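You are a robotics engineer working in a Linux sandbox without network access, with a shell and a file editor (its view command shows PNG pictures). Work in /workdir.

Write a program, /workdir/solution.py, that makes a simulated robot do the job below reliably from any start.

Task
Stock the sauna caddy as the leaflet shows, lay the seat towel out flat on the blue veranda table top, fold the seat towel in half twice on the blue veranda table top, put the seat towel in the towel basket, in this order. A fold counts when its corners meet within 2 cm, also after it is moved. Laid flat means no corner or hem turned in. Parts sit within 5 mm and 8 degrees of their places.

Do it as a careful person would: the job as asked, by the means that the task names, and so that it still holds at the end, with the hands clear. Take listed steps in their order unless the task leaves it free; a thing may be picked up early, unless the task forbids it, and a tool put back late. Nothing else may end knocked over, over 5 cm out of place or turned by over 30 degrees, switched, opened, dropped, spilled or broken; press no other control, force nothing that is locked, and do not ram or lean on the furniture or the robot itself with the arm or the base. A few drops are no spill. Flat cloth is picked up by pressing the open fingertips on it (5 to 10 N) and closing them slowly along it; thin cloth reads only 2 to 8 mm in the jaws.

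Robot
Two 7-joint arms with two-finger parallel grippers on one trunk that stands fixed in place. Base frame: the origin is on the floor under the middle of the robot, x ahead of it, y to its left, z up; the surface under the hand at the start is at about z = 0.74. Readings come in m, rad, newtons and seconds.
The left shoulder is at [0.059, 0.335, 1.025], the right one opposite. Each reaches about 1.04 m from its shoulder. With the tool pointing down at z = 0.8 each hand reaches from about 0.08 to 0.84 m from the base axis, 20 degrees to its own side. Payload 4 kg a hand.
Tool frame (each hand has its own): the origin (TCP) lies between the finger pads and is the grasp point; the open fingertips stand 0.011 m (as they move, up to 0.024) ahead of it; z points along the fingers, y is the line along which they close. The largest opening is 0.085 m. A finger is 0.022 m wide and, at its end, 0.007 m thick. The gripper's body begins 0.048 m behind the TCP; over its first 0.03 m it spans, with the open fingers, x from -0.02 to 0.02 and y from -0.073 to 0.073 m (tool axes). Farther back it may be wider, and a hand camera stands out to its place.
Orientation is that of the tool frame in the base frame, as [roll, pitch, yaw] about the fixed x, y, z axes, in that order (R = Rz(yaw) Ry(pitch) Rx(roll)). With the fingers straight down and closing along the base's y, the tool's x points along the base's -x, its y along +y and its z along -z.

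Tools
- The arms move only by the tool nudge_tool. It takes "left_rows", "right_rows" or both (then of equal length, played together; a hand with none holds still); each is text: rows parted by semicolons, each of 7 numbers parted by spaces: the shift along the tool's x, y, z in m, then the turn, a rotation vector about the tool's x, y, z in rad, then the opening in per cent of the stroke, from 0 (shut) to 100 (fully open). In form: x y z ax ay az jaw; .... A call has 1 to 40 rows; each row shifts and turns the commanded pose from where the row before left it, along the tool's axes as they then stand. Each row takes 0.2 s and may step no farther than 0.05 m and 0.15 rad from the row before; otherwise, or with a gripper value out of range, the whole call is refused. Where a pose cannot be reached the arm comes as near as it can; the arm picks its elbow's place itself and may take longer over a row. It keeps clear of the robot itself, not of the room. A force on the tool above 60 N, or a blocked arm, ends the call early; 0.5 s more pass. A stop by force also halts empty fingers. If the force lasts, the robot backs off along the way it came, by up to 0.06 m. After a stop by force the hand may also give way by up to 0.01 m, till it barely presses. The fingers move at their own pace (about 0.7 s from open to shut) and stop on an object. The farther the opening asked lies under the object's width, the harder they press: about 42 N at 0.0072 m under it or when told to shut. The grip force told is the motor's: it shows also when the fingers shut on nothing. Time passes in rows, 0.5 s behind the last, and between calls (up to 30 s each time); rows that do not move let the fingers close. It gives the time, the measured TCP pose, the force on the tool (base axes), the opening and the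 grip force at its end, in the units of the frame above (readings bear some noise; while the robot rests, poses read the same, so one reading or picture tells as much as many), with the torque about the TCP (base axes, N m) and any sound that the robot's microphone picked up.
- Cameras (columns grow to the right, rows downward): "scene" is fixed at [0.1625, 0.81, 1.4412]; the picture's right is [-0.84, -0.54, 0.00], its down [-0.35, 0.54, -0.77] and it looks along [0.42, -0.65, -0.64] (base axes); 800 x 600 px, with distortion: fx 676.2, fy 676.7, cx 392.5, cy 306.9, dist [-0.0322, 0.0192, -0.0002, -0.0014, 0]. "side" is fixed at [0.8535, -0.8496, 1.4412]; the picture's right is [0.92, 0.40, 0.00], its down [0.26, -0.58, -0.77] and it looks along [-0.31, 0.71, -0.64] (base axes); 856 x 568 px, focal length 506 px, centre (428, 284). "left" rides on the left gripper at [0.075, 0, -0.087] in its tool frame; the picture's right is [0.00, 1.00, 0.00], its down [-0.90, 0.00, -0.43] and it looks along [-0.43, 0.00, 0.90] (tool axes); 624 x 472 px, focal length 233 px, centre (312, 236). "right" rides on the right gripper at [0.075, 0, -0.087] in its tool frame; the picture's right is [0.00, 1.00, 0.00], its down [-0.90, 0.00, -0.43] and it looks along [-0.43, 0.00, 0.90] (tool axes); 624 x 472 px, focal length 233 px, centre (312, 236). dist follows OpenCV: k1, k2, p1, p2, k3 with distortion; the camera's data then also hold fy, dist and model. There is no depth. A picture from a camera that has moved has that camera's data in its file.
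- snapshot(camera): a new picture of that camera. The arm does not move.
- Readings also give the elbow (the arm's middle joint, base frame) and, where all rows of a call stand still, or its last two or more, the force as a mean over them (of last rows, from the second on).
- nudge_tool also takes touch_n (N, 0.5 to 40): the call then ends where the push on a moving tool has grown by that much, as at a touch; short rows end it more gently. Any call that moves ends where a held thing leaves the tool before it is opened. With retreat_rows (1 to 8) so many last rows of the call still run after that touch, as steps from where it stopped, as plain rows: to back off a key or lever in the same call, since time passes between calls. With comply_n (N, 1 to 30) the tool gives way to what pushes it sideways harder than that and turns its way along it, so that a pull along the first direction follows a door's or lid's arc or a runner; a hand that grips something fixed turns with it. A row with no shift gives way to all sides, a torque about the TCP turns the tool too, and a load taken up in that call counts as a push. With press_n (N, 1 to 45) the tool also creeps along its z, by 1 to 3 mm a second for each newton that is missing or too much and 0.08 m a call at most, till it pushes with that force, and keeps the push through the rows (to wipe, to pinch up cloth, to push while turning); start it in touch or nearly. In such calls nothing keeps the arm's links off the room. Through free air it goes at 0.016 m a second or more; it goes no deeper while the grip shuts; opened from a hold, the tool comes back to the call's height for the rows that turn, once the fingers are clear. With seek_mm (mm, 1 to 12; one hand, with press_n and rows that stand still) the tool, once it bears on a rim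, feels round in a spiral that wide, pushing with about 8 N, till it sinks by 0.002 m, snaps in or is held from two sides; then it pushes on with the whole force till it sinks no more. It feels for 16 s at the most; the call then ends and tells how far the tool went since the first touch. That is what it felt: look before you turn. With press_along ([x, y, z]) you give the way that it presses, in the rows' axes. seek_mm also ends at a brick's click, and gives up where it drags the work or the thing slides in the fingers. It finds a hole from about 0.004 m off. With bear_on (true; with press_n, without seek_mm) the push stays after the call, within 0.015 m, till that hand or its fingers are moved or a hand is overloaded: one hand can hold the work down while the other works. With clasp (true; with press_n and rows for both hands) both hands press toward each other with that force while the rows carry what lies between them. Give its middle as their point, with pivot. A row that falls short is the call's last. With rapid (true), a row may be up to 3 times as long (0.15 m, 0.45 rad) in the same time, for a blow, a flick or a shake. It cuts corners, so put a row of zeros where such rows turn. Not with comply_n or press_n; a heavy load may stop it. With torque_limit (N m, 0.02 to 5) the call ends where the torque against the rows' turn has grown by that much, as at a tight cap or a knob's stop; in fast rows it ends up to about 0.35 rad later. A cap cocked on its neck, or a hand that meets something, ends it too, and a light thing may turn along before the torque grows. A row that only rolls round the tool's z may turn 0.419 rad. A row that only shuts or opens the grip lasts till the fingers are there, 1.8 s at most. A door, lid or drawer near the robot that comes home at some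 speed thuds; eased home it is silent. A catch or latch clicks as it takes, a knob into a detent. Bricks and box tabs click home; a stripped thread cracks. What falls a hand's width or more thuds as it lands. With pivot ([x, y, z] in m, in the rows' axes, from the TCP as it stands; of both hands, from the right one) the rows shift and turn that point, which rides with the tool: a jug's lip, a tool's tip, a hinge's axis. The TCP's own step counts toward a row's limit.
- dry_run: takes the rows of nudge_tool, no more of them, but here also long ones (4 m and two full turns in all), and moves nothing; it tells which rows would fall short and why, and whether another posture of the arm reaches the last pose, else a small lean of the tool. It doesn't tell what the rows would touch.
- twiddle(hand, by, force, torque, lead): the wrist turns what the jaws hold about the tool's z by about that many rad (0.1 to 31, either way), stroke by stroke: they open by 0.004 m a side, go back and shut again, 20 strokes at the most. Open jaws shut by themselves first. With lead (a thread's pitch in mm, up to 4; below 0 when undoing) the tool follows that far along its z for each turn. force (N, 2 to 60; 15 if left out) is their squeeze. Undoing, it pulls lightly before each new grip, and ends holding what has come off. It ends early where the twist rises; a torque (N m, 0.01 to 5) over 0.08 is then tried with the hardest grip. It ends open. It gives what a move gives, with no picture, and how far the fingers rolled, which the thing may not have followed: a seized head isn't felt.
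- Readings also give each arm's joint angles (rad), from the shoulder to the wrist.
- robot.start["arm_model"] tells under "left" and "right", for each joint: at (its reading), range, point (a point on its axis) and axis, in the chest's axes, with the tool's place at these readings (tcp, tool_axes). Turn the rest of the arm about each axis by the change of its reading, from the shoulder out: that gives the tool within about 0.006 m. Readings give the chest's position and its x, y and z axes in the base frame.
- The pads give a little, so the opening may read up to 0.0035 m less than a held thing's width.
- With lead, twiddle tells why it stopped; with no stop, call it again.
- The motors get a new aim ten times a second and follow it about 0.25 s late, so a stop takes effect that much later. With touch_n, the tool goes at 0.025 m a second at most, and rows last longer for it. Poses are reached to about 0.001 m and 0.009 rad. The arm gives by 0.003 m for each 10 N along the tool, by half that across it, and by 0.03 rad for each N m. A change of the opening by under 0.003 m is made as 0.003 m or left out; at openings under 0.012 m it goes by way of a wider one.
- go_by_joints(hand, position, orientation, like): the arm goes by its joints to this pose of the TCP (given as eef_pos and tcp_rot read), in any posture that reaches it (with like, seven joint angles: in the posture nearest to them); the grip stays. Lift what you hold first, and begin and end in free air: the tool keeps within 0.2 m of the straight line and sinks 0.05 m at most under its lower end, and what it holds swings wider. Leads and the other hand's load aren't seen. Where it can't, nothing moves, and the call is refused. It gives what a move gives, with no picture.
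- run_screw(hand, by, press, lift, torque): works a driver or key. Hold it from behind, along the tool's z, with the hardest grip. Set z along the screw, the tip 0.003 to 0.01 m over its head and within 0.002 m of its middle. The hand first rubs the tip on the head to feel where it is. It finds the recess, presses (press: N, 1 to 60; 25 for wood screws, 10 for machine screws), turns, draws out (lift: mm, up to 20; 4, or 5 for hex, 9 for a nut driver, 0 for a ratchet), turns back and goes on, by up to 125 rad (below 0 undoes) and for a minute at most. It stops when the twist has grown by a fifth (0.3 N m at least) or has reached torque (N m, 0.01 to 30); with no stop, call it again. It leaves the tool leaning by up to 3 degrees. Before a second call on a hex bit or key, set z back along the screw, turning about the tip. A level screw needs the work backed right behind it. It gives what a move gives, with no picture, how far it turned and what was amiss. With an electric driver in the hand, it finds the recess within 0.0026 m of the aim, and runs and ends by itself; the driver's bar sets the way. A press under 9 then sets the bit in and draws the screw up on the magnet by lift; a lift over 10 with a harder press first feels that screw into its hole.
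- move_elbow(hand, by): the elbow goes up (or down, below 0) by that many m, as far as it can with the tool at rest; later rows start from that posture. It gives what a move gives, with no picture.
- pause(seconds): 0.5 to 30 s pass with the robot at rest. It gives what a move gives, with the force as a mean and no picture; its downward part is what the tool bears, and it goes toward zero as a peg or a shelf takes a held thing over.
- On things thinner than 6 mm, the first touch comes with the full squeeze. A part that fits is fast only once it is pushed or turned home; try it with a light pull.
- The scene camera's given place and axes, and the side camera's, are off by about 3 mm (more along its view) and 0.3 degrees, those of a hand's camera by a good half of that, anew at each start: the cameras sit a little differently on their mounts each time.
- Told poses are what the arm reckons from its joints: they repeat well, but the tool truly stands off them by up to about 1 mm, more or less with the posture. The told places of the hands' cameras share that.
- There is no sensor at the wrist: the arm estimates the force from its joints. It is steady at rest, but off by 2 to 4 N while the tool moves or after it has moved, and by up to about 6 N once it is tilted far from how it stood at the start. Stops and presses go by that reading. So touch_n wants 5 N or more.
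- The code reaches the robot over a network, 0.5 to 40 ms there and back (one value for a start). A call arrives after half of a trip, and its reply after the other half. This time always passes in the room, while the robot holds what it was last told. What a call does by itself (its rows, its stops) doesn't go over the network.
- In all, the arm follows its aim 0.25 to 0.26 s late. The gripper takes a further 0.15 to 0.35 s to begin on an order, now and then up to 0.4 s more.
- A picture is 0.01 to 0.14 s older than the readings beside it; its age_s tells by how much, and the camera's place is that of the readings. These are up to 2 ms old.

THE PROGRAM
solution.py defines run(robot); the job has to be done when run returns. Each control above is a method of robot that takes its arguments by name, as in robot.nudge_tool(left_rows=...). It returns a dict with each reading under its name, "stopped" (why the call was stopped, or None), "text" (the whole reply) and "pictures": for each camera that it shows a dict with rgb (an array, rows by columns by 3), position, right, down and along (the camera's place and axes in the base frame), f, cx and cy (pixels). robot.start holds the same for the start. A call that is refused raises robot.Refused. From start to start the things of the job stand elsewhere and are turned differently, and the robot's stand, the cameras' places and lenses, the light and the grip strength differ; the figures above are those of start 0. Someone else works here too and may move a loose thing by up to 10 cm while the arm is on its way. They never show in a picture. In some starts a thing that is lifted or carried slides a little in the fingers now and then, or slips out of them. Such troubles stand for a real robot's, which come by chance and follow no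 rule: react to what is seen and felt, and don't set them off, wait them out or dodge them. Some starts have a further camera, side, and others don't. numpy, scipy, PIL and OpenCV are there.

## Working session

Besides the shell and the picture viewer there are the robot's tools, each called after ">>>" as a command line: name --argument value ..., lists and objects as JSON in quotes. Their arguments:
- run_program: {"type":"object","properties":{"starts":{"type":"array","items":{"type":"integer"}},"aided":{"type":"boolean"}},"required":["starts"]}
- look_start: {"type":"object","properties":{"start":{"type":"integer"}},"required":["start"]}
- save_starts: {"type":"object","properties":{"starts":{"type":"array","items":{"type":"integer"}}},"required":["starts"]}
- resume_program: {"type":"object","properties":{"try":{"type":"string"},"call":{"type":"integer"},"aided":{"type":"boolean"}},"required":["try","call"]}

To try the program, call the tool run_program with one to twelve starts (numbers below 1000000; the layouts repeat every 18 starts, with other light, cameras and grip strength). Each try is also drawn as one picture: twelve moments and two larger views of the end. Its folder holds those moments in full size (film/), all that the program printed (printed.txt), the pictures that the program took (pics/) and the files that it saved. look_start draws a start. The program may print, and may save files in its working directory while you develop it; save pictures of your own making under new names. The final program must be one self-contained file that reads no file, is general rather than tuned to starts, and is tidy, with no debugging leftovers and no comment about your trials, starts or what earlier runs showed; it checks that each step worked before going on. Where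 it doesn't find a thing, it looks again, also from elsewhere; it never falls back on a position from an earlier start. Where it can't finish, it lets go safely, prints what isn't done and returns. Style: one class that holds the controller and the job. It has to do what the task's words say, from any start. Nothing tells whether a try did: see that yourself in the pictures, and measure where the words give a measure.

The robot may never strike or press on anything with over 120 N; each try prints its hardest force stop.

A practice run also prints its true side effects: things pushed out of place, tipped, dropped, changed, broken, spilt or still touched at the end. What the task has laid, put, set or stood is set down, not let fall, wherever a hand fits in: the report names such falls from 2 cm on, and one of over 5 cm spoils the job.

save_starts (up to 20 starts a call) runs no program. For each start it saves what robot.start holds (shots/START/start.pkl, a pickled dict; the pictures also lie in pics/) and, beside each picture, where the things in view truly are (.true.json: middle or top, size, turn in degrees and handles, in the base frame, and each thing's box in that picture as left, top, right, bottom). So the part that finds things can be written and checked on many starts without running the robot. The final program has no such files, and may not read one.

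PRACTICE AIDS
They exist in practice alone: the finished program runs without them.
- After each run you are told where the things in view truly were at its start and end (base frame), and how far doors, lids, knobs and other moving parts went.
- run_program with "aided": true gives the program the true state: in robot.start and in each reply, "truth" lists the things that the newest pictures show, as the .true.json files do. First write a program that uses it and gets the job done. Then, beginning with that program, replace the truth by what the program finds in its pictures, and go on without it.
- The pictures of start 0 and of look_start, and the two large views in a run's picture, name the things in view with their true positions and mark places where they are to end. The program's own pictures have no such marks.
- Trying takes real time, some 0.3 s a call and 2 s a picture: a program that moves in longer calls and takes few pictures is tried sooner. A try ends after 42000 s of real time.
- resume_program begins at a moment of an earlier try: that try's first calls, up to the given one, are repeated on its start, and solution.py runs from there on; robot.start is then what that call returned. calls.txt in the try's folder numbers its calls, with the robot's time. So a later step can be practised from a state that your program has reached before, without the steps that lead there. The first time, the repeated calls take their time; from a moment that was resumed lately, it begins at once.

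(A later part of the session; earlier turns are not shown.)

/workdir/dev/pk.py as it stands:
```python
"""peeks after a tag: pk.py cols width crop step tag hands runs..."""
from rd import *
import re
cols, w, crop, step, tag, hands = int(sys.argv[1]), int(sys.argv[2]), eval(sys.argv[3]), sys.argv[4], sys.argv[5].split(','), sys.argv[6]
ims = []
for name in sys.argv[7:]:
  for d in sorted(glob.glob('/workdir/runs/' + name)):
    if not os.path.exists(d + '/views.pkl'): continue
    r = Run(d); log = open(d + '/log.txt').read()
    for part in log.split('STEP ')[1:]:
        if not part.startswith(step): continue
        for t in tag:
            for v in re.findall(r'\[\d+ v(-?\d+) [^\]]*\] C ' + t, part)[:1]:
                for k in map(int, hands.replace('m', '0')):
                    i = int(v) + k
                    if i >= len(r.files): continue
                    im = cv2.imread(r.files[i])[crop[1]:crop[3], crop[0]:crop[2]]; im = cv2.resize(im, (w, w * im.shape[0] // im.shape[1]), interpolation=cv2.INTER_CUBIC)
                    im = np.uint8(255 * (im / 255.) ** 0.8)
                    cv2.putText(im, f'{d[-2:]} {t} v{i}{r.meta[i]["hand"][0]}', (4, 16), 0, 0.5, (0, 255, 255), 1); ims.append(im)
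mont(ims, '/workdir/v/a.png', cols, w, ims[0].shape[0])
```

```bash
cd /workdir; sed -n 700,722p dev/core.py; sed -n 805,990p dev/core.py
```

```text
    # ---- pictures ----

    def look(self, hand):
        """A picture from a hand's camera, with its gradients and a mask of what the fingers leave free."""
        picture = self.robot.snapshot(camera=hand)["pictures"][hand]
        return self.make_view(hand, picture, self.tool(hand), self.width(hand))

    def make_view(self, hand, picture, tool, gap):
        rgb = np.asarray(picture["rgb"], np.float32) / 255
        told = np.array(picture["position"]), np.array([picture[key] for key in ("right", "down", "along")])
        view = remounted(dict(hand=hand, rgb=rgb, told=told, f=picture["f"], tool=tool,
                              centre=np.array([picture["cx"], picture["cy"]]) - 0.5), self.mount[hand])
        soft = view["soft"] = cv2.GaussianBlur(np.sqrt(rgb), (0, 0), 0.7)
        view["gx"], view["gy"] = (cv2.Sobel(soft, cv2.CV_32F, *order) / 8 for order in ((1, 0), (0, 1)))
        logs = np.log(soft ** 2 + 0.02)
        view["tint"] = np.dstack([logs[..., 0] - logs[..., 1], logs[..., 2] - logs[..., 1], logs.max(-1)])
        free = np.ones(rgb.shape[:2], np.float32)
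        for box in hand_boxes(gap)[:6]:
            corners = project(view, tool[0] + box_points([box], 1.0) @ tool[1].T)
            cv2.fillConvexPoly(free, cv2.convexHull(corners.astype(np.int32)), 0)
        view["free"] = cv2.erode(free, np.ones((9, 9), np.uint8), borderType=cv2.BORDER_CONSTANT, borderValue=0)
        return view

        self.note("calibrated", frame, support, self.mount["left"] * 1000)
        if self.mount["left"].any():
            self.caddy = frame

    # ---- picking and placing ----

    def obstacles(self, spared):
        """All but one part, as upright posts: rows of x, y, radius, top."""
        posts = [(*place, radius(part), TABLE + height(part)) for part, place in self.loose.items() if part != spared]
        posts += [(*placed(self.caddy, part.hole), radius(part), CADDY_FLOOR + height(part))
                  for part in self.stocked if part != spared]
        if self.leaflet is not None:
            face = plane_grid((0.0, -0.21), (0.181, 0.211), 0.015).reshape(-1, 2)
            posts += list(np.c_[placed(self.leaflet, face), np.full(len(face), 0.01), TABLE + 0.015 + 1.45 * face[:, 0]])
        if self.basket is not None:
            posts += [(*place, 0.005, TABLE + BASKET[2]) for place in spaced(placed(self.basket, SQUARE * BASKET[:2]), 0.01)]
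            posts += [(*place, 0.003, CADDY_TOP) for place in spaced(placed(self.caddy, SQUARE * CADDY_SIZE), 0.01)]
        return np.array(posts).reshape(-1, 4)

    def clearance(self, pose, cloud, posts):
        """The least distance between a hand's points at a pose and the posts."""
        points = pose[:3] + cloud @ tool_axes(pose).T
        beside = np.linalg.norm(points[:, None, :2] - posts[:, :2], axis=-1) - posts[:, 2]
        return np.maximum(beside, points[:, None, 2] - posts[:, 3]).min(initial=1.0)

    def plan_grip(self, part, foot, pitches, play):
        """The pose in which the left hand best holds a part that stands at a place."""
        gap = 2 * radius(part) + 2 * play
        cloud = np.vstack([box_points(hand_boxes(gap)[:6], 0.012), box_points(hand_boxes(gap)[6:], 0.025)])
        posts = self.obstacles(part)
        posts = posts[np.linalg.norm(posts[:, :2] - foot[:2], axis=1) < 0.2]
        best = (-np.inf, None)
        for pitch in pitches:
            level = foot[2] + part.tips + 0.011 * abs(np.sin(pitch)) + tip_reach(2 * radius(part)) * np.cos(pitch)
            for angle in np.arange(0, 2 * np.pi, np.pi / 24):
                yaw, slack = self.wrist_yaw("left", foot, angle)
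                pose = Pose(*foot[:2], level, yaw, pitch, 0.0, gap)
                spare = self.spare_reach("left", pose._replace(z=level + TALLEST + 0.02 - TABLE))
                if slack > 0 and spare > 0:
                    merit = (min(self.clearance(pose, cloud, posts), 0.018) - 0.012 * abs(pitch)
                             - 0.0008 * abs(yaw - self.goal["left"].yaw) - 0.0004 * abs(yaw - 1.5))
                    if merit > best[0]:
                        best = merit, pose
        return best[1]

    def survey(self, turn):
        """Pictures of the table's left half; each turn takes them from other places."""
        views = []
        dx, dy = 0.05 * min(turn, 1) * heading(2.4 * turn)
        self.home("left")
        for x, y, pitch in ((0.38, 0.42, 0.2), (0.35, 0.26, 0.1), (0.38, 0.06, 0.2), (0.57, 0.1, 0.0), (0.58, 0.42, 0.0)):
            place = np.array([x + dx, y + dy])
            self.go("left", Pose(*place, 1.07, max(bearing(place - SHOULDER["left"][:2]) + 0.25, 0.0), pitch), rest=1)
            views.append(self.look("left"))
        return views

    def find_parts(self, views):
        """Note where the parts stand that are not yet in the caddy."""
        grid = plane_grid((0.18, -0.25), (0.9, 0.76), 0.002)
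        taken = (np.abs(within(self.caddy, grid)) < np.add(CADDY_SIZE, 0.03) / 2).all(-1)
        if self.leaflet is not None:
            local = within(self.leaflet, grid)
            taken |= (local[..., 0] > -0.01) & (np.abs(local[..., 1]) < LEAFLET[1] / 2)
        guesses = []
        for part in PARTS:
            if part not in self.stocked:
                rings = ring_match(views, part, grid, 0.002) * ~taken
                best = peaks(rings, 60, 5)
                feet = raised(grid[best], TABLE)
                for foot in feet[np.argsort(-rings[best] * (0.15 + colour_match(views, part, feet)))[:5]]:
                    foot, support = locate_part(views, part, foot, 0.005)
                    guesses.append((support ** 2 * colour_match(views, part, foot[None])[0], support, part, foot[:2]))
        self.loose = {}
        for merit, support, part, place in sorted(guesses, key=lambda guess: -guess[0]):
            apart = all(np.linalg.norm(place - other) > 0.03 for other in self.loose.values())
            if part not in self.loose and apart and support > 0.3 and merit > 0.035:
                self.loose[part] = place
                self.note("found", part.name, place, round(support, 2), round(merit, 3))

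    def take_stock(self, turn):
        """Find the caddy, the leaflet and the loose parts. Returns whether the caddy was found."""
        views = self.survey(turn)
        leaflet, contrast = find_leaflet(views)
        if contrast > 0.3:
            self.leaflet = leaflet
        caddy, support = max((self.find_caddy(view) for view in (views[0], views[-1])), key=lambda fit: fit[1])
        self.note("leaflet", leaflet, round(contrast, 2), "caddy", caddy, round(support, 2))
        if support < 0.45:
            return False
        self.caddy = caddy
        if not self.mount["left"].any():
            self.calibrate([views[0], views[-1]])
            views = [remounted(view, self.mount["left"]) for view in views]
        self.find_parts(views)
        return True

    def holds(self, part):
        return abs(self.width("left") - 2 * radius(part) + 0.001) < 0.0035

    def pick(self, part):
        """Grip a standing part. Returns the hand's pose, or None if the part is not where it was."""
        foot = raised(self.loose[part], TABLE)
        grip = self.plan_grip(part, foot, (0.0, 0.2, -0.2, 0.35, -0.35), 0.008)
        if grip is None:
            return None
        hover = grip._replace(z=TALLEST + 0.045 + 0.04 * abs(grip.pitch))
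        now = self.goal["left"]
        self.go("left", now._replace(z=max(now.z, hover.z)), hover, rest=1)
        seen, support = locate_part([self.look("left")], part, foot, 0.012)
        self.note("hover", part.name, np.round(grip, 3), np.round((seen - foot) * 1000, 1), round(support, 2))
        if support < 0.3:
            return None
        grip = grip._replace(x=seen[0], y=seen[1])
        self.go("left", grip._replace(z=hover.z - 0.015))
        if self.go("left", grip, touch_n=8):
            self.set_gap("left", 2 * radius(part) - 0.006)
            self.note("shut", self.width("left"), self.state["left_finger_force"])
            if self.holds(part):
                return self.goal["left"]
            self.set_gap("left", grip.gap)
        self.go("left", self.goal["left"]._replace(z=hover.z))
        return None

    def check_caddy(self):
        """Look whether the caddy still stands where it stood, and follow it if it has moved a little."""
        frame, support = self.fit_caddy([self.look("left")], self.caddy, (4, 2, 1.5))
        self.note("caddy", np.round((frame - self.caddy) * 1000, 1), round(support, 2))
        if support > 0.4:
            self.caddy = frame
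        return support > 0.25 and np.linalg.norm(frame[:2] - self.caddy[:2]) < 0.0015

    def seat(self, part, pose):
        """Lower the held part into its hole, feeling round it if the part meets the rim."""
        hole = placed(self.caddy, part.hole)
        for offset in ((0, 0), (0.002, 0), (-0.002, 0), (0, 0.002), (0, -0.002), (0.004, 0), (-0.004, 0)):
            x, y = placed(np.r_[hole, pose.yaw], offset)
            aim = pose._replace(x=x, y=y)
            self.go("left", self.goal["left"]._replace(z=pose.z + 0.024), aim._replace(z=pose.z + 0.024), rest=1)
            self.go("left", aim._replace(z=pose.z - 0.004), touch_n=6)
            self.note("down", offset, np.round((self.tool("left")[0] - aim[:3]) * 1000, 1))
            if self.tool("left")[0][2] < pose.z + 0.011:
                return True
        return False

    def let_go(self, part):
        self.set_gap("left", 2 * radius(part) + 0.008)
        self.rise("left", TALLEST + 0.045 + 0.04 * abs(self.goal["left"].pitch))

    def stock(self, part):
        """Move a part from the table to its hole. Returns whether it sits there."""
        grip = self.pick(part)
        if grip is None:
            return False
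        hole = raised(placed(self.caddy, part.hole), CADDY_FLOOR)
        pose = self.plan_grip(part, hole, (grip.pitch,), 0.004)
        lifted = grip._replace(z=grip.z + TALLEST + 0.012 - TABLE)
        if pose is not None and self.go("left", lifted) and self.holds(part):
            pose = pose._replace(gap=grip.gap)
            if self.go("left", pose._replace(z=lifted.z), rest=1) and self.holds(part) and self.check_caddy():
                x, y = placed(self.caddy, part.hole)
                self.go("left", pose._replace(x=x, y=y, z=pose.z + 0.035), rest=1)
                if self.holds(part) and self.check_caddy() and self.seat(part, pose):
                    self.let_go(part)
                    hole[:2] = placed(self.caddy, part.hole)
                    seen, support = locate_part([self.look("left")], part, hole, 0.006)
                    self.note("after", np.round((seen - hole) * 1000, 1), round(support, 2))
                    return support > 0.25
        if self.holds(part):
            self.go("left", self.goal["left"]._replace(z=lifted.z), lifted, grip._replace(z=grip.z + 0.02))
            self.go("left", grip._replace(z=grip.z - 0.004), touch_n=6)
        self.let_go(part)
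        return False

    def stock_caddy(self):
        """Put the parts in their holes in the leaflet's order, looking anew after each setback."""
        for turn in range(10):
            if self.take_stock(turn):
                for part in PARTS[len(self.stocked):]:
                    if part not in self.loose or not self.stock(part):
                        self.note("SETBACK", part.name)
                        break
                    del self.loose[part]
                    self.stocked.append(part)
                else:
                    return True
        return False
```

```bash
cd /workdir; for d in runs/*_start*; do f=$d/log.txt; [ -f $f ] || continue; grep -q "hover" $f || continue; n=$(grep -c SETBACK $f); echo "${d#runs/} $n $(grep -o 'STOCKED [01]' $f | head -1)"; done > /tmp/cad.txt; wc -l /tmp/cad.txt; awk '{split($1,a,"start"); print a[2]}' /tmp/cad.txt | sort -un | wc -l; for r in $(awk '$2>0{print $1}' /tmp/cad.txt); do echo "## $r"; awk '/STOCKED/{print; exit} {print}' runs/$r/log.txt | grep -B2 "SETBACK\|STOCKED" | grep -v "found\|leaflet\|^--" | cut -c1-150 | head -9; done
```

```text
105 /tmp/cad.txt
66
## 009_start10
[69 v20 t104 r136] caddy [ 0.2 -0.5  0.9] 0.5
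[71 v21 t105 r138] caddy [0.  0.1 1.9] 0.31
[75 v21 t113 r146] SETBACK brown bottle
[156 v44 t232 r281] down (0, 0) [-0.3  0.1 -0.9]
[159 v45 t235 r284] after [-0.2 -1.   0. ] 0.43
[159 v45 t235 r284] STOCKED True
## 009_start11
[23 v7 t41 r62] shut 0.0504 5.4
[26 v8 t46 r68] caddy [-0.3  0.4 -0.2] 0.38
[30 v8 t54 r77] SETBACK first can
[56 v17 t101 r132] hover second can [0.591 0.213 0.81  0.785 0.    0.    0.069] [ 0.6 -0.5  0. ] 0.53
[59 v17 t106 r136] shut 0.0472 0.0
[61 v17 t109 r137] SETBACK second can
[172 v48 t263 r318] down (0, 0) [-0.2 -0.2  0.5]
[175 v49 t265 r321] after [-2.  -0.5  0. ] 0.36
[175 v49 t265 r321] STOCKED True
## 009_start2
[23 v7 t39 r60] shut 0.0509 18.7
[26 v8 t43 r65] caddy [ 0.2 -0.2  0.9] 0.38
[30 v8 t51 r74] SETBACK first can
[156 v43 t234 r286] down (0, 0) [ 0.9 -0.1 -0. ]
[159 v44 t237 r289] after [-1.8  0.   0. ] 0.4
[159 v44 t237 r289] STOCKED True
## 009_start3
[29 v9 t64 r75] down (0, 0) [-0.4 -0.1  0.3]
[32 v10 t67 r78] after [-0.2  0.   0. ] 0.59
[32 v10 t67 r78] SETBACK second can
[41 v14 t80 r104] SETBACK second can
[151 v45 t247 r294] down (0, 0) [ 0.6 -0.6  0.2]
[154 v46 t250 r298] after [-1.8 -0.2  0. ] 0.4
[154 v46 t250 r298] STOCKED True
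## 009_start4
[33 v10 t53 r85] after [2. 0. 0.] 0.56
[35 v11 t56 r87] hover second can [0.523 0.258 0.81  2.618 0.    0.    0.069] [-8.4 12.1  0. ] 0.16
[35 v11 t56 r87] SETBACK second can
[146 v42 t222 r277] down (0, 0) [0.2 1.2 0.7]
[149 v43 t225 r281] after [0.2 0.8 0. ] 0.45
[149 v43 t225 r281] STOCKED True
## 009_start6
[52 v15 t79 r112] shut 0.0331 21.7
  [53] STOP stopped in row 3 (left hand): the held thing left the tool; the commanded pose is now the measured one
[54 v15 t82 r115] SETBACK green bottle
[68 v20 t109 r144] shut 0.0337 21.3
  [69] STOP stopped in row 3 (left hand): the held thing left the tool; the commanded pose is now the measured one
[70 v20 t111 r146] SETBACK green bottle
[79 v24 t122 r174] SETBACK green bottle
[87 v28 t139 r195] SETBACK green bottle
[95 v32 t154 r217] SETBACK green bottle
## 009_start8
[71 v20 t104 r134] caddy [0.4 0.1 1.6] 0.58
[73 v21 t106 r136] caddy [-0.1 -0.  -0.7] 0.39
[77 v21 t113 r144] SETBACK brown bottle
[158 v44 t234 r289] down (0, 0) [ 0.1 -0.2  0.5]
[161 v45 t237 r291] after [-1.2  0.   0. ] 0.36
[161 v45 t237 r291] STOCKED True
## 009_start9
[16 v6 t30 r32] calibrated [0.5277 0.3722 4.8054] 1.0
[16 v6 t30 r48] SETBACK first can
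[27 v11 t62 r99] hover first can [0.666 0.008 0.81  0.524 0.    0.    0.069] [-13.2 -13.    0. ] 0.24
[27 v11 t62 r99] SETBACK first can
[36 v15 t73 r121] SETBACK first can
[46 v20 t103 r160] hover first can [0.666 0.001 0.81  0.524 0.    0.    0.069] [-13.2  -7.7   0. ] 0.3
[46 v20 t103 r160] SETBACK first can
[55 v24 t115 r181] SETBACK first can
[63 v28 t133 r215] SETBACK first can
## 011_start4
[35 v11 t58 r95] after [1.2 1.2 0. ] 0.61
[37 v12 t60 r98] hover second can [0.523 0.259 0.81  2.618 0.    0.    0.069] [-13.2   9.8   0. ] 0.16
[37 v12 t60 r98] SETBACK second can
[151 v44 t231 r255] down (0, 0) [-1.   0.2 -0.3]
[154 v45 t233 r257] after [ 0.2 -0.8  0. ] 0.45
[154 v45 t233 r257] STOCKED True
## 011_start6
[24 v8 t48 r88] shut 0.05 17.6
  [25] STOP stopped in row 3 (left hand): the held thing left the tool; the commanded pose is now the measured one
[26 v8 t50 r90] SETBACK first can
[50 v16 t96 r136] down (0, 0) [ 0.  -0.   0.3]
[53 v17 t98 r138] after [ 0.5 -1.   0. ] 0.54
[53 v17 t98 r138] SETBACK second can
[65 v22 t114 r161] SETBACK second can
[76 v27 t137 r188] SETBACK second can
[87 v32 t161 r215] SETBACK second can
## 012_start17
[21 v8 t56 r95] hover first can [0.655 0.353 0.81  3.665 0.    0.    0.069] [ 6.  -2.2  0. ] 0.14
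[21 v8 t56 r95] SETBACK first can
[150 v44 t242 r287] down (0, 0) [ 0.  -0.1  0.3]
[153 v45 t244 r290] after [ 0.2 -1.5  0. ] 0.36
[153 v45 t244 r290] STOCKED True
## 056_start15
[99 v28 t141 r153] shut 0.0335 19.0
  [100] STOP stopped in row 3 (left hand): the held thing left the tool; the commanded pose is now the measured one
[101 v28 t144 r154] SETBACK grey bottle
[155 v44 t227 r221] down (0, 0) [ 0.6  0.6 -0. ]
[158 v45 t230 r223] after [-1.2 -1.8  0. ] 0.34
[158 v45 t230 r223] STOCKED True
## 084_start23
[21 v8 t40 r86] hover first can [0.726 0.203 0.81  3.272 0.    0.    0.069] [ 0. -1.  0.] 0.5
[24 v8 t45 r92] shut 0.0473 0.1
[26 v8 t48 r95] SETBACK first can
[155 v44 t236 r389] down (0, 0) [ 0.5 -0.3  0.5]
[158 v45 t238 r393] after [-2.  0.  0.] 0.37
[158 v45 t238 r393] STOCKED True
## 084_start27
[22 v8 t41 r82] hover first can [0.667 0.102 0.81  3.534 0.    0.    0.069] [-10.2  -4.2   0. ] 0.06
[22 v8 t41 r82] SETBACK first can
[99 v30 t160 r272] shut 0.0403 18.3
  [100] STOP stopped in row 3 (left hand): the held thing left the tool; the commanded pose is now the measured one
[101 v30 t162 r275] SETBACK balm pot
[170 v50 t263 r424] down (0, 0) [ 0.3  0.  -0.4]
[173 v51 t265 r428] after [ 2.8 -2.   0. ] 0.42
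[173 v51 t265 r428] STOCKED True
## 084_start32
[41 v10 t80 r145] down (0.004, 0) [ 0.   1.  25.5]
[43 v10 t82 r149] down (-0.004, 0) [-2.1 -0.8 24.1]
[47 v10 t89 r160] SETBACK first can
[86 v22 t162 r274] down (0, 0) [-0.5 -0.4 -0.5]
[89 v23 t165 r279] after [0.  0.2 0. ] 0.6
[89 v23 t165 r279] SETBACK green bottle
[101 v28 t181 r313] SETBACK green bottle
[112 v33 t204 r352] SETBACK green bottle
[123 v38 t228 r390] SETBACK green bottle
## 093_start40
[101 v26 t142 r237] down (0.004, 0) [ 0.2  0.  13.1]
[103 v26 t145 r242] down (-0.004, 0) [-0.2  0.4 13. ]
[107 v26 t152 r252] SETBACK balm pot
[176 v46 t252 r400] down (0, 0) [0.3 0.1 3.4]
[179 v47 t255 r404] after [-0.2  0.   0. ] 0.43
[179 v47 t255 r404] STOCKED True
## 093_start46
[112 v32 t171 r268] hover soap [0.323 0.156 0.783 3.665 0.    0.    0.062] [0.3 0.3 0. ] 0.71
[115 v32 t177 r274] shut 0.0403 0.0
[117 v32 t180 r276] SETBACK soap
[156 v44 t247 r373] down (0, 0) [-0.1  0.7 -0.3]
[159 v45 t249 r378] after [0.5 0.  0. ] 0.49
[159 v45 t249 r378] STOCKED True
## 093_start51
[100 v28 t139 r220] shut 0.0336 17.3
  [101] STOP stopped in row 3 (left hand): the held thing left the tool; the commanded pose is now the measured one
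[102 v28 t141 r223] SETBACK grey bottle
[156 v44 t225 r350] down (0, 0) [ 0.9 -0.1  1.2]
[159 v45 t227 r355] after [-0.5 -0.5  0. ] 0.42
[159 v45 t227 r355] STOCKED True
## 113_start68
  [117] STOP stopped in row 6 (left hand): the held thing left the tool; the commanded pose is now the measured one
  [117] !! heard: thud
[118 v32 t172 r235] SETBACK soap
[157 v44 t227 r297] down (0, 0) [0.1 0.3 0.7]
[160 v45 t230 r299] after [-0.5  1.   0. ] 0.37
[160 v45 t230 r299] STOCKED 1
## 113_start71
[23 v8 t63 r113] shut 0.0507 20.6
  [25] STOP stopped in row 3 (left hand): the held thing left the tool; the commanded pose is now the measured one
[26 v8 t67 r117] SETBACK first can
[50 v16 t118 r176] down (0, 0) [-0.1 -0.6  2.4]
[53 v17 t120 r179] after [ 0.  -2.5  0. ] 0.52
[53 v17 t120 r179] SETBACK second can
[67 v23 t149 r214] hover second can [0.349 0.018 0.81  0.393 0.    0.    0.069] [6.  2.3 0. ] 0.36
[70 v23 t154 r218] shut 0.0473 0.0
[72 v23 t157 r219] SETBACK second can
## 127_start74
[39 v12 t72 r163] shut 0.0507 16.5
  [40] STOP stopped in row 3 (left hand): the held thing left the tool; the commanded pose is now the measured one
[41 v12 t74 r166] SETBACK second can
[53 v17 t97 r211] SETBACK second can
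[64 v22 t126 r255] SETBACK second can
[75 v27 t155 r298] SETBACK second can
[86 v32 t183 r341] SETBACK second can
[97 v37 t210 r381] SETBACK second can
[108 v42 t238 r422] SETBACK second can
## 127_start83
[24 v8 t54 r133] shut 0.0508 19.5
  [25] STOP stopped in row 3 (left hand): the held thing left the tool; the commanded pose is now the measured one
[26 v8 t56 r136] SETBACK first can
[43 v14 t102 r204] shut 0.0508 20.0
  [44] STOP stopped in row 3 (left hand): the held thing left the tool; the commanded pose is now the measured one
[45 v14 t104 r207] SETBACK first can
[69 v22 t158 r285] down (0, 0) [ 0.4 -0.6 -0.1]
[72 v23 t160 r287] after [0.2 1.  0. ] 0.54
[72 v23 t160 r287] SETBACK second can
```

```bash
cd /workdir; cat > /tmp/p.py <<'EOF'
s = open('/workdir/dev/fs.py').read()
s += '''
        if len(sys.argv) > 3: print('    > far: swing', r(o[far, :2] - s[far, :2]), 'land', r(dn[far, :2] - o[far, :2]), 'rel', r(f[far, :2] - dn[far, :2]), 'near: down-end', r(dn[near, :2] - end[:2] - np.outer((1, -1) if which == '1' else (1, 1), (0, end[4] / 2))), 'rel', r(f[near, :2] - dn[near, :2]))
'''
open('/workdir/dev/fs.py', 'w').write(s)
EOF
python3 /tmp/p.py; python3 dev/fs.py 127 1 x | grep ">"; echo;  python3 dev/fs.py 127 2 x | grep ">"; python3 dev/pk.py 6 290 '[112,110,512,340]' 'fold 1' over 123456 '127*7[2378]' '127*8[0178]'
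```

```text
    > far: swing [[1,0],[0,0]] land [[7,-2],[1,1]] rel [[3,1],[0,0]] near: down-end [[9,22],[5,-30]] rel [[23,-1],[23,6]]
    > far: swing [[-4,-1],[0,0]] land [[0,-1],[7,1]] rel [[4,-3],[0,-4]] near: down-end [[5,19],[11,-30]] rel [[19,-12],[31,8]]
    > far: swing [[-5,0],[0,0]] land [[-3,-1],[-1,-1]] rel [[2,4],[3,3]] near: down-end [[5,26],[3,-25]] rel [[16,3],[46,13]]
    > far: swing [[-1,-2],[3,0]] land [[0,1],[0,0]] rel [[-1,-3],[7,-2]] near: down-end [[7,27],[8,-23]] rel [[34,-16],[21,-2]]
    > far: swing [[2,-1],[0,0]] land [[1,0],[0,1]] rel [[4,0],[1,0]] near: down-end [[10,21],[14,-25]] rel [[17,-1],[16,1]]
    > far: swing [[0,-2],[5,-1]] land [[-1,0],[6,-3]] rel [[-1,0],[9,-1]] near: down-end [[9,26],[14,-24]] rel [[14,-3],[20,6]]
    > far: swing [[-1,-2],[6,-1]] land [[7,-3],[2,-1]] rel [[3,0],[3,-1]] near: down-end [[13,23],[9,-14]] rel [[21,-4],[21,-2]]
    > far: swing [[-6,-2],[0,0]] land [[1,0],[9,1]] rel [[0,0],[7,0]] near: down-end [[0,-21],[-12,-18]] rel [[-2,0],[24,-12]]
    > far: swing [[4,0],[0,3]] land [[2,1],[1,-4]] rel [[2,-2],[6,-2]] near: down-end [[-8,26],[-14,-20]] rel [[26,-6],[39,-7]]
    > far: swing [[0,0],[0,0]] land [[1,-1],[0,0]] rel [[3,2],[5,-3]] near: down-end [[2,20],[-1,-25]] rel [[28,4],[35,8]]
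    > far: swing [[0,0],[1,0]] land [[0,0],[1,0]] rel [[0,1],[1,0]] near: down-end [[9,22],[12,-20]] rel [[18,-3],[15,3]]

    > far: swing [[0,0],[0,0]] land [[0,0],[0,0]] rel [[4,0],[4,0]] near: down-end [[-1,19],[-1,16]] rel [[42,-2],[64,-2]]
    > far: swing [[-1,1],[0,0]] land [[-3,0],[-3,1]] rel [[5,-2],[3,-1]] near: down-end [[1,16],[3,18]] rel [[38,-19],[38,-19]]
    > far: swing [[0,0],[0,0]] land [[1,0],[1,-1]] rel [[1,1],[0,-1]] near: down-end [[2,-2],[7,6]] rel [[18,-9],[27,-4]]
    > far: swing [[0,0],[0,0]] land [[0,0],[0,0]] rel [[1,1],[0,0]] near: down-end [[-9,-10],[5,26]] rel [[45,-1],[29,-1]]
    > far: swing [[0,0],[0,0]] land [[-2,-1],[-2,0]] rel [[0,0],[0,0]] near: down-end [[9,20],[9,18]] rel [[18,-1],[21,1]]
    > far: swing [[1,0],[1,-1]] land [[-2,-2],[-2,-1]] rel [[7,-1],[8,0]] near: down-end [[0,4],[1,12]] rel [[37,-5],[47,-6]]
    > far: swing [[0,0],[0,0]] land [[0,0],[0,0]] rel [[5,1],[3,0]] near: down-end [[2,17],[5,18]] rel [[34,-15],[40,-17]]
    > far: swing [[0,1],[0,0]] land [[0,-2],[0,0]] rel [[1,1],[0,1]] near: down-end [[1,-9],[10,18]] rel [[7,7],[10,11]]
    > far: swing [[0,0],[0,0]] land [[-1,-2],[-1,-2]] rel [[5,2],[5,0]] near: down-end [[9,19],[9,8]] rel [[21,-13],[23,-6]]
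    > far: swing [[0,0],[0,0]] land [[-2,-1],[0,0]] rel [[3,1],[4,2]] near: down-end [[-5,16],[-6,12]] rel [[35,3],[54,0]]
    > far: swing [[0,0],[-1,0]] land [[0,1],[0,1]] rel [[0,1],[1,1]] near: down-end [[-2,6],[-2,10]] rel [[37,2],[60,0]]
```

View /workdir/v/a.png

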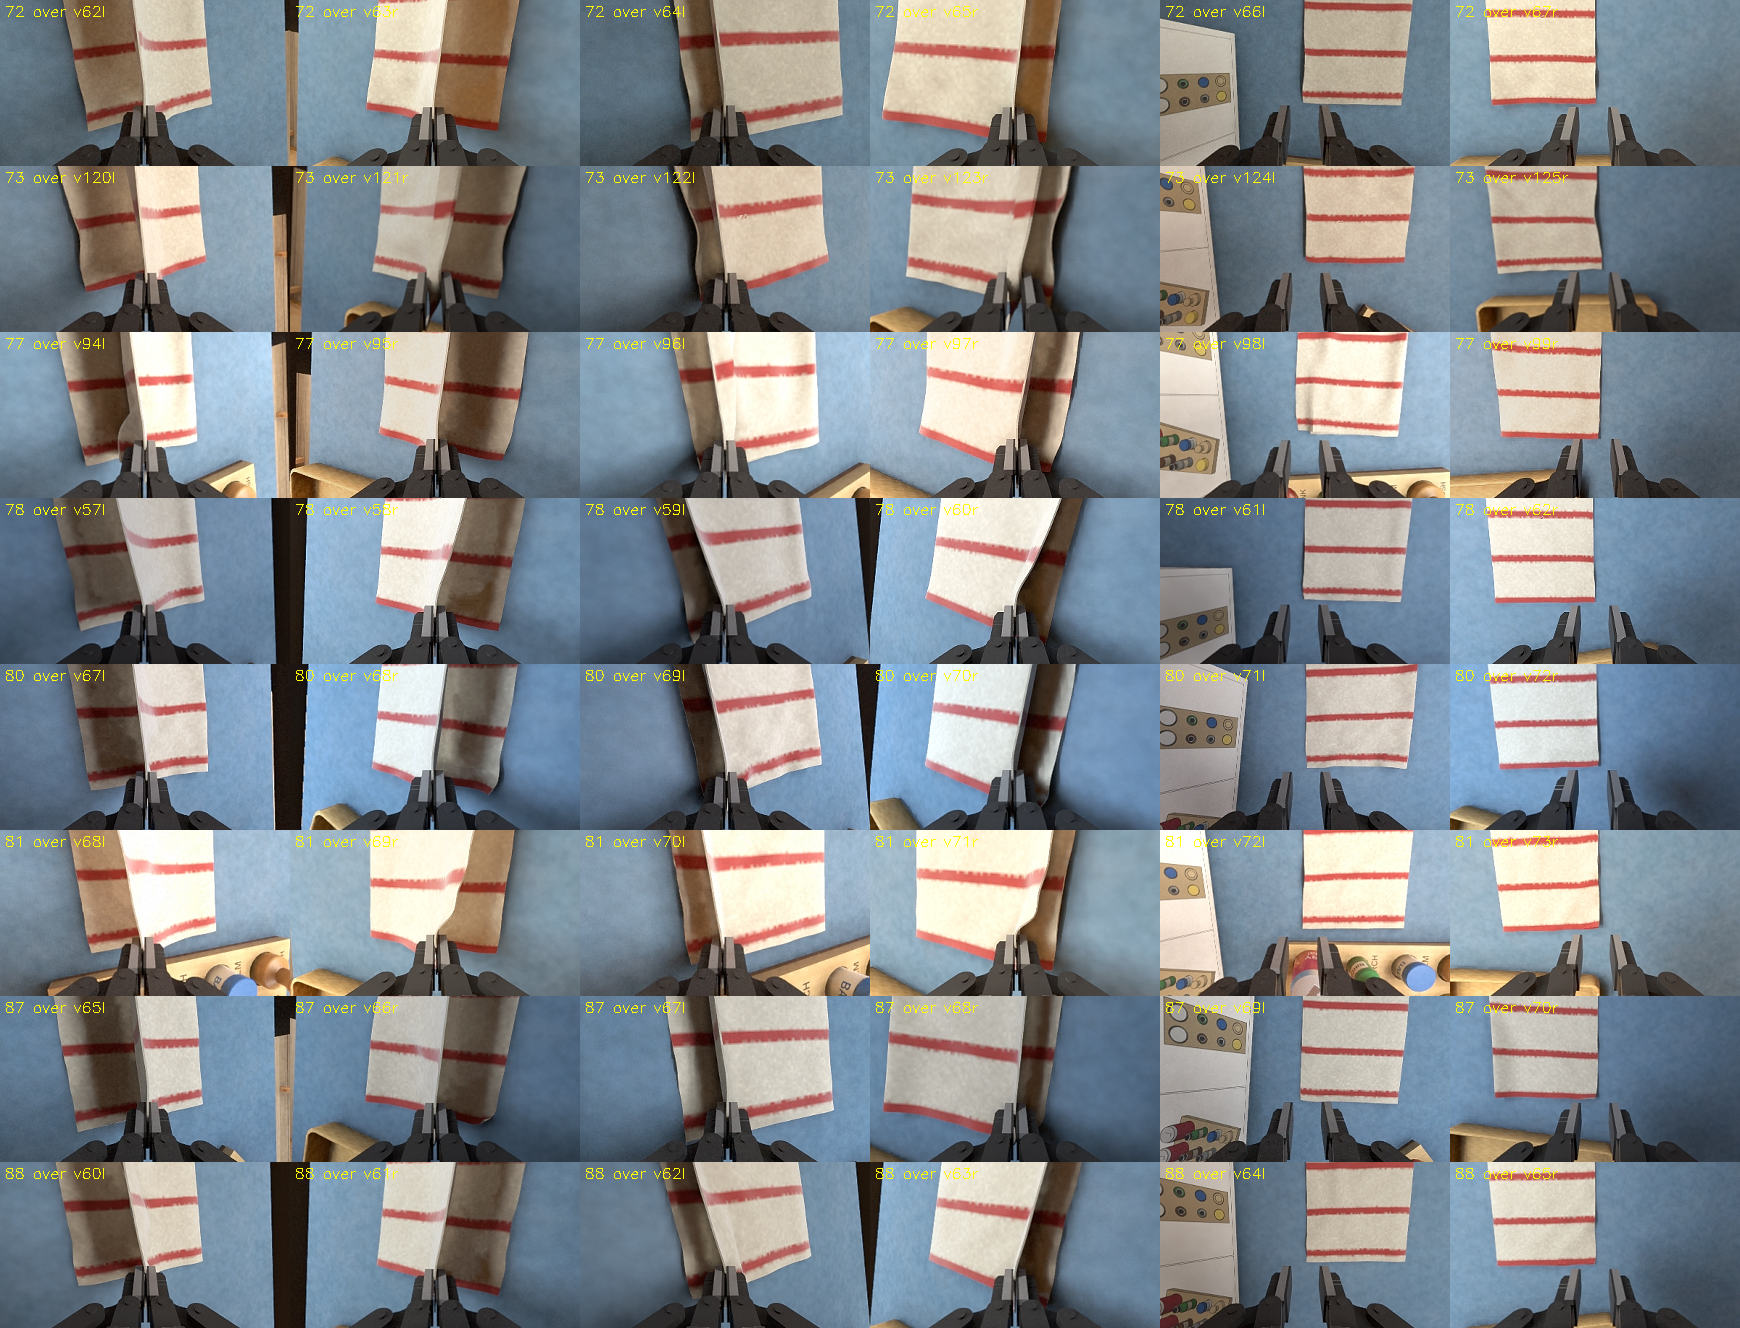

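```bash
cd /workdir; python3 - <<'EOF'
import glob, re, numpy as np
for d in sorted(glob.glob('runs/127_*') + glob.glob('runs/113_*')):
    log = open(d + '/log.txt').read(); out = []
    for l in log.split('\n'):
        if 'T round' in l:
            c = np.array(eval(l[l.index('[[', 5):])); o = re.search(r'open ([\d.]+)', l)[1]
            z = np.round((c[:, 2] - .741) * 1000).astype(int); last = o[1:] + ('(' + ','.join(map(str, z)) + ')' if float(o) > .93 else '')
            out.append(last)
        elif 'LAY ' in l: out.append(l.split('LAY ')[1].split()[0].upper())
        elif '] iron' in l: out.append('I' + re.sub(r'[\[\] ]', '', l.split('] ')[-1]))
        elif 'AT flat' in l: out.append('<FLAT>'); break
        elif 'kite' in l and out[-1:] != ['K']: out.append('K')
    if out: print(d[5:8], d[-2:], ' '.join(out[-16:]))
EOF
```

```text
113 54 .27 K .52 FAR .66 SIDE .97(17,0,0,1) <FLAT>
113 55 .27 K .73 SIDE .98(16,0,0,0) I14 I .98(11,0,0,0) <FLAT>
113 56 .27 K .25 K .49 K .48 K .27 K .45 NEAR .92 FLIP
113 57 .27 K .35 K .55 SIDE .54 SIDE .79 NEAR .91 FAR .99(0,1,0,0) <FLAT>
113 58 .27 K .52 SIDE .98(0,0,0,0) I I0 .98(0,0,0,0) <FLAT>
113 59 SIDE .35 K .34 K .52 K .47 SIDE .75 NEAR .95(1,9,3,0) I I14,14 .96(1,10,3,0) <FLAT>
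113 62 SIDE .77 NEAR .84 FAR .95(0,0,0,0) SIDE .92 FAR .94(0,0,0,0) SIDE .99(0,6,0,0) I14 I .99(0,6,0,0) <FLAT>
113 63 .27 K .52 NEAR .98(0,1,2,23) I I14 .98(0,1,2,12) <FLAT>
113 65 .52 SIDE .5 SIDE .5 SIDE .66 K .68 FAR .9 NEAR .95(1,11,2,0) FAR .97(0,11,2,1) <FLAT>
113 67 .27 K .41 NEAR .78 FAR .98(0,4,7,0) I I0 .98(0,4,6,0) <FLAT>
113 68 .27 K .85 NEAR .99(0,0,3,9) I I14 .99(0,0,3,10) <FLAT>
127 72 .27 K .57 SIDE .73 FAR .8 NEAR .99(3,1,0,0) <FLAT>
127 73 FLIP .97(16,0,14,8) I14 I17 .97(13,0,11,8) NEAR .97(9,0,2,14) I I15 .98(9,0,3,14) FLIP .99(0,13,2,0) I14 I .99(0,13,2,0) <FLAT>
127 75 .27 K .44 NEAR .95(7,0,0,0) SIDE .0(5,0,4,0) <FLAT>
127 77 .61 .64 FAR .61 NEAR .56 FLIP .66 K .4 SIDE .97(5,0,0,8) I I0 .97(5,0,0,8) <FLAT>
127 78 .27 K .55 SIDE .96(8,2,0,1) FAR .0(7,2,0,3) <FLAT>
127 80 .27 K .37 K .52 SIDE .92 NEAR .98(15,0,15,0) <FLAT>
127 81 .27 K .44 SIDE .92 FAR .97(0,6,1,0) FLIP .0(5,0,0,4) I14 I .0(5,0,0,4) <FLAT>
127 84 .27 K .51 SIDE .57 SIDE .94(13,18,0,0) FAR .96(3,19,5,0) SIDE .99(0,19,0,0) I16 I .99(0,20,0,0) <FLAT>
127 87 .27 K .36 K .59 SIDE .98(1,10,0,0) I I14 .98(1,11,0,0) <FLAT>
127 88 .27 K .46 SIDE .86 FAR .99(0,0,3,2) <FLAT>
```

```bash
cd /workdir; sed -n 147,208p dev/core.py; sed -n 247,362p dev/core.py; sed -n 406,443p dev/core.py
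```

```text
def tip_reach(gap):
    """How far the fingertips stand ahead of the grasp point."""
    return np.sqrt(0.057 ** 2 - (max(gap, 0.0) / 2 - 0.005) ** 2) - 0.0325


def hand_boxes(gap):
    """The hand as boxes (low corner, high corner) in the tool's axes; the first six are the fingers."""
    tip, half = tip_reach(gap), max(gap, 0.0) / 2
    finger = [((-0.011, half, tip - 0.042), (0.011, half + 0.015, tip)),
              ((-0.02, half + 0.004, tip - 0.062), (0.02, half + 0.034, tip - 0.04)),
              ((-0.02, 0.0, -0.1), (0.02, 0.058 + half / 3, -0.048))]
    mirrored = [((a[0], -b[1], a[2]), (b[0], -a[1], b[2])) for a, b in finger]
    body = [((-0.058, -0.025, -0.12), (0.0, 0.025, -0.079)), ((-0.04, -0.04, -0.2), (0.04, 0.04, -0.098)),
            ((0.066, -0.016, -0.115), (0.102, 0.016, -0.079)), ((0.0, -0.047, -0.175), (0.082, 0.047, -0.132))]
    return np.array(finger + mirrored + body)


def box_points(boxes, spacing):
    """Points that fill boxes, corners included."""
    clouds = []
    for low, high in boxes:
        ticks = [np.linspace(a, b, 2 + int((b - a) / spacing)) for a, b in zip(low, high)]
        clouds.append(np.stack(np.meshgrid(*ticks), -1).reshape(-1, 3))
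    return np.vstack(clouds)


def radius(part):
    return max(r for r, _ in part.outline)


def height(part):
    return part.outline[-1][1]


def project(view, points):
    """Pixels (column, row) of space points."""
    local = (points - view["origin"]) @ view["axes"].T
    return view["centre"] + view["f"] * local[..., :2] / np.maximum(local[..., 2:], 1e-3)


def on_plane(view, pixels, z):
    """Where the sight lines through pixels meet a level plane."""
    rays = raised((np.asarray(pixels, float) - view["centre"]) / view["f"], 1.0) @ view["axes"]
    return (view["origin"] + rays * (z - view["origin"][2]) / rays[..., 2:])[..., :2]


def sample(image, pixels):
    """An image's values at pixels; zero outside it."""
    flat = np.ascontiguousarray(pixels, np.float32).reshape(-1, 2)
    rows = -(-len(flat) // 1024)
    grid = np.resize(flat, (rows, 1024, 2))
    values = cv2.remap(image, grid, None, cv2.INTER_LINEAR, borderMode=cv2.BORDER_CONSTANT)
    return values.reshape(rows * 1024, -1)[:len(flat)].reshape(pixels.shape[:-1] + image.shape[2:])


def plane_grid(low, high, cell):
    """Plane points whose first index runs along x and whose second along y."""
    return np.stack(np.meshgrid(np.arange(low[0], high[0], cell), np.arange(low[1], high[1], cell), indexing="ij"), -1)



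def part_contour(part, foot, axis, eye):
    """The edges of a part that show from an eye point: points and tangents."""
    r, h = np.array(part.outline).T
    toward = eye - foot
    across = toward - axis * (toward @ axis)
    u = unit(across + 1e-9 * np.cross(axis, [0.3, 0.5, 0.8]))
    v = np.cross(axis, u)
    points, tangents = [], []
    angles = np.linspace(0, 2 * np.pi, 40, endpoint=False)[:, None]
    ring, round_ring = np.cos(angles) * u + np.sin(angles) * v, np.cos(angles) * v - np.sin(angles) * u
    slopes = np.arctan2(np.diff(r), np.diff(h))
    for i in range(len(r)):
        if i in (0, len(r) - 1) or slopes[i - 1] - slopes[i] > 0.2:
            points.append(foot + h[i] * axis + r[i] * ring)
            tangents.append(round_ring)
    for i in np.flatnonzero((np.abs(slopes) < 0.05) & (np.diff(h) > 0.005)):
        if np.linalg.norm(across) > r[i]:
            graze = np.arccos(r[i] / np.linalg.norm(across))
            levels = np.arange(h[i] + 0.002, h[i + 1], 0.004)[:, None]
            for angle in (graze, -graze):
                points.append(foot + levels * axis + r[i] * (np.cos(angle) * u + np.sin(angle) * v))
                tangents.append(axis + 0 * levels)
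    points, tangents = np.vstack(points), np.vstack(tangents)
    sight = points[:, None] - foot + np.linspace(0.001, 0.1, 50)[:, None] * unit(eye - points)[:, None]
    level = sight @ axis
    spread = np.linalg.norm(sight - level[..., None] * axis, axis=-1)
    shown = ~np.any(spread < np.interp(level, h, r, left=0, right=0) - 0.0004, axis=1)
    return points[shown], tangents[shown]


def likeness(view, colour):
    """How much each pixel looks like a colour rather than like the table or anything else (0 to 1)."""
    def density(name):
        middle, spread = np.float32(COLOURS[name])
        return np.exp(-0.5 * np.sum(((view["tint"] - middle) / spread) ** 2, axis=-1))

    if colour not in view:
        view[colour] = density(colour) / (density(colour) + (colour != "table") * density("table") + 0.05)
    return view[colour]


def part_skin(part):
    """Spots on a part: colour, radius, angle from the viewer's side, height, outward and upward normal."""
    spots = [(part.colours[-1], 0.65 * part.outline[-1][0], angle, height(part), 0.0, 1.0) for angle in range(6)]
    for (r0, h0), (r1, h1), colour in zip(part.outline, part.outline[1:], part.colours):
        length = np.hypot(r1 - r0, h1 - h0)
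        for share in ((0.5,) if length < 0.02 else (0.2, 0.5, 0.8)) if colour else ():
            spots += [(colour, r0 + share * (r1 - r0), angle, h0 + share * (h1 - h0), (h1 - h0) / length, (r0 - r1) / length)
                      for angle in (-0.8, 0.0, 0.8)]
    return spots


def colour_match(views, part, feet):
    """How well the pictures show a part's colours where it would stand on each of the feet (0 to 1)."""
    total, weights = 0.0, 0.0
    for view in views:
        toward = view["origin"] - feet
        azimuth, toward = np.arctan2(toward[..., 1], toward[..., 0]), unit(toward)
        for colour, r, angle, h, outward, upward in part_skin(part):
            out = heading(azimuth + angle)
            pixels = project(view, feet + raised(r * out, h))
            facing = np.maximum(np.sum(raised(outward * out, upward) * toward, axis=-1) - 0.15, 0)
            weight = facing * sample(view["free"], pixels) * (0.3 if colour in ("black", "metal") else 1.0)
            weight = weight * (sample(view["rgb"], pixels).min(-1) < 0.8)  # glare tells nothing
            total, weights = total + weight * sample(likeness(view, colour), pixels), weights + weight
    return (total + 0.3) / (weights + 1.0)


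def ring_match(views, part, grid, cell):
    """How well the pictures show a part's top and widest rim as circles round each point of a grid."""
    total, weights = 0.0, 0.0
    for r, h in {part.outline[-1], max(part.outline)}:
        patch = plane_grid((-20 * cell,) * 2, (20.5 * cell,) * 2, cell)
        ring = np.exp(-0.5 * ((np.linalg.norm(patch, axis=-1) - r) / (0.6 * cell)) ** 2)
        ring, double = np.float32(ring / ring.sum()), np.float32(2 * np.arctan2(patch[..., 1], patch[..., 0]))
        for view in views:
            pixels = project(view, raised(grid, TABLE + h))
            gx, gy = np.gradient(sample(view["soft"], pixels), axis=(0, 1))
            free = sample(view["free"], pixels)
            scale = free / (np.sum(gx * gx + gy * gy, axis=-1) + 0.03 ** 2)
            total = total + (cv2.filter2D(scale * np.sum(gx * gx - gy * gy, axis=-1), -1, ring * np.cos(double))
                             + cv2.filter2D(scale * np.sum(2 * gx * gy, axis=-1), -1, ring * np.sin(double)))
            weights = weights + cv2.filter2D(free, -1, ring)
    return total / (weights + 1.0)


def peaks(image, count, spacing):
    """Indices of an image's highest local maxima."""
    image = np.float32(image)
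    found = np.argwhere(image == cv2.dilate(image, np.ones((2 * spacing + 1,) * 2, np.uint8)))
    return tuple(found[np.argsort(-image[tuple(found.T)])[:count]].T)


def edge_support(view, points, tangents, shifts):
    """How much of an outline, moved by each of the shifts, lies on the picture's edges, and how much is in view."""
    _, normals = image_normals(view, points, tangents)
    pixels = project(view, points + shifts[:, None])
    gx, gy = sample(view["gx"], pixels), sample(view["gy"], pixels)
    across = np.linalg.norm(gx * normals[:, :1] + gy * normals[:, 1:], axis=-1)
    along = np.linalg.norm(gx * normals[:, 1:] - gy * normals[:, :1], axis=-1)
    strength = np.maximum(across - along, 0)
    free = sample(view["free"], pixels)
    return np.mean(free * strength / (strength + 0.04), axis=1), free.mean(1)


def locate_part(views, part, foot, span):
    """Lay an upright part's outline on the pictures' edges, up to a span from a foot. Returns foot and support."""
    for reach, cell in ((span, max(span / 12, 0.001)), (max(span / 10, 0.001), 0.00025)):
        shifts = raised(plane_grid((-reach, -reach), (reach + cell / 2,) * 2, cell).reshape(-1, 2), 0.0)
        on_edges, in_view = np.sum([edge_support(view, *part_contour(part, foot, UP, view["origin"]), shifts)
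                                    for view in views], axis=0)
        support = on_edges / np.maximum(in_view, 0.4 * len(views))
        foot = foot + shifts[np.argmax(support)]
    return foot, support.max()


def warmth(view, grid, z=TABLE + 0.003):
    """For the points of a level grid: log(red / blue), log(red / green), red, and whether they are in view."""
    pixels = project(view, raised(grid, z))
    red, green, blue = np.moveaxis(np.log(sample(view["rgb"], pixels) + 0.02), -1, 0)
    return cv2.GaussianBlur(red - blue, (0, 0), 0.8), red - green, np.exp(red), sample(view["free"], pixels) > 0.5


def table_front(view):
    """The x of the table's front edge, or None if too little of it shows."""
    grid = plane_grid((0.1, -0.4), (0.7, 0.4), 0.003)
    warm, _, _, shown = warmth(view, grid)
    blue = cv2.morphologyEx(np.uint8(shown & (warm < np.percentile(warm[shown], 8) + 0.3)), cv2.MORPH_OPEN, np.ones((9, 9)))
    first = blue.argmax(0)
    edge = grid[first[(first > 3) & shown[first - 3, np.arange(len(first))]], 0, 0]
    return np.percentile(edge, 30) if len(edge) > 40 else None


def map_cloth(view, grid, clear):
    """The largest red-striped thing that lies on the clear part of the blue table, or None."""
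    warm, redness, light, shown = warmth(view, grid)
    clear = clear & shown
    table = np.percentile(warm[clear], 20) if clear.any() else 0.0
    other = clear & (warm > table + 0.35)
    if other.sum() < 3000:
        return None
    lit = light > 0.38 * np.percentile(light[other], 95)  # the table is warm too where it lies in deep shadow
    mask = np.uint8(clear & lit & (warm > 0.4 * table + 0.6 * np.median(warm[other & lit])))
    mask = cv2.morphologyEx(cv2.morphologyEx(mask, cv2.MORPH_CLOSE, np.ones((3, 3))), cv2.MORPH_OPEN, np.ones((2, 2)))
    stripes = redness > np.median(redness[other & lit]) + 0.35
    contours = cv2.findContours(mask, cv2.RETR_EXTERNAL, cv2.CHAIN_APPROX_NONE)[0]
    for contour in sorted(contours, key=cv2.contourArea, reverse=True)[:3]:
        mask = cv2.drawContours(np.zeros_like(mask), [contour], 0, 1, cv2.FILLED)
        if np.sum(mask & stripes) > 100:
            return Cloth(grid[0, 0] + contour[:, 0, ::-1] * CELL, mask.sum() * CELL ** 2, grid[0, 0],
                         np.float32(mask & stripes), np.any(cv2.dilate(mask, np.ones((7, 7))) & ~shown))
    return None
```

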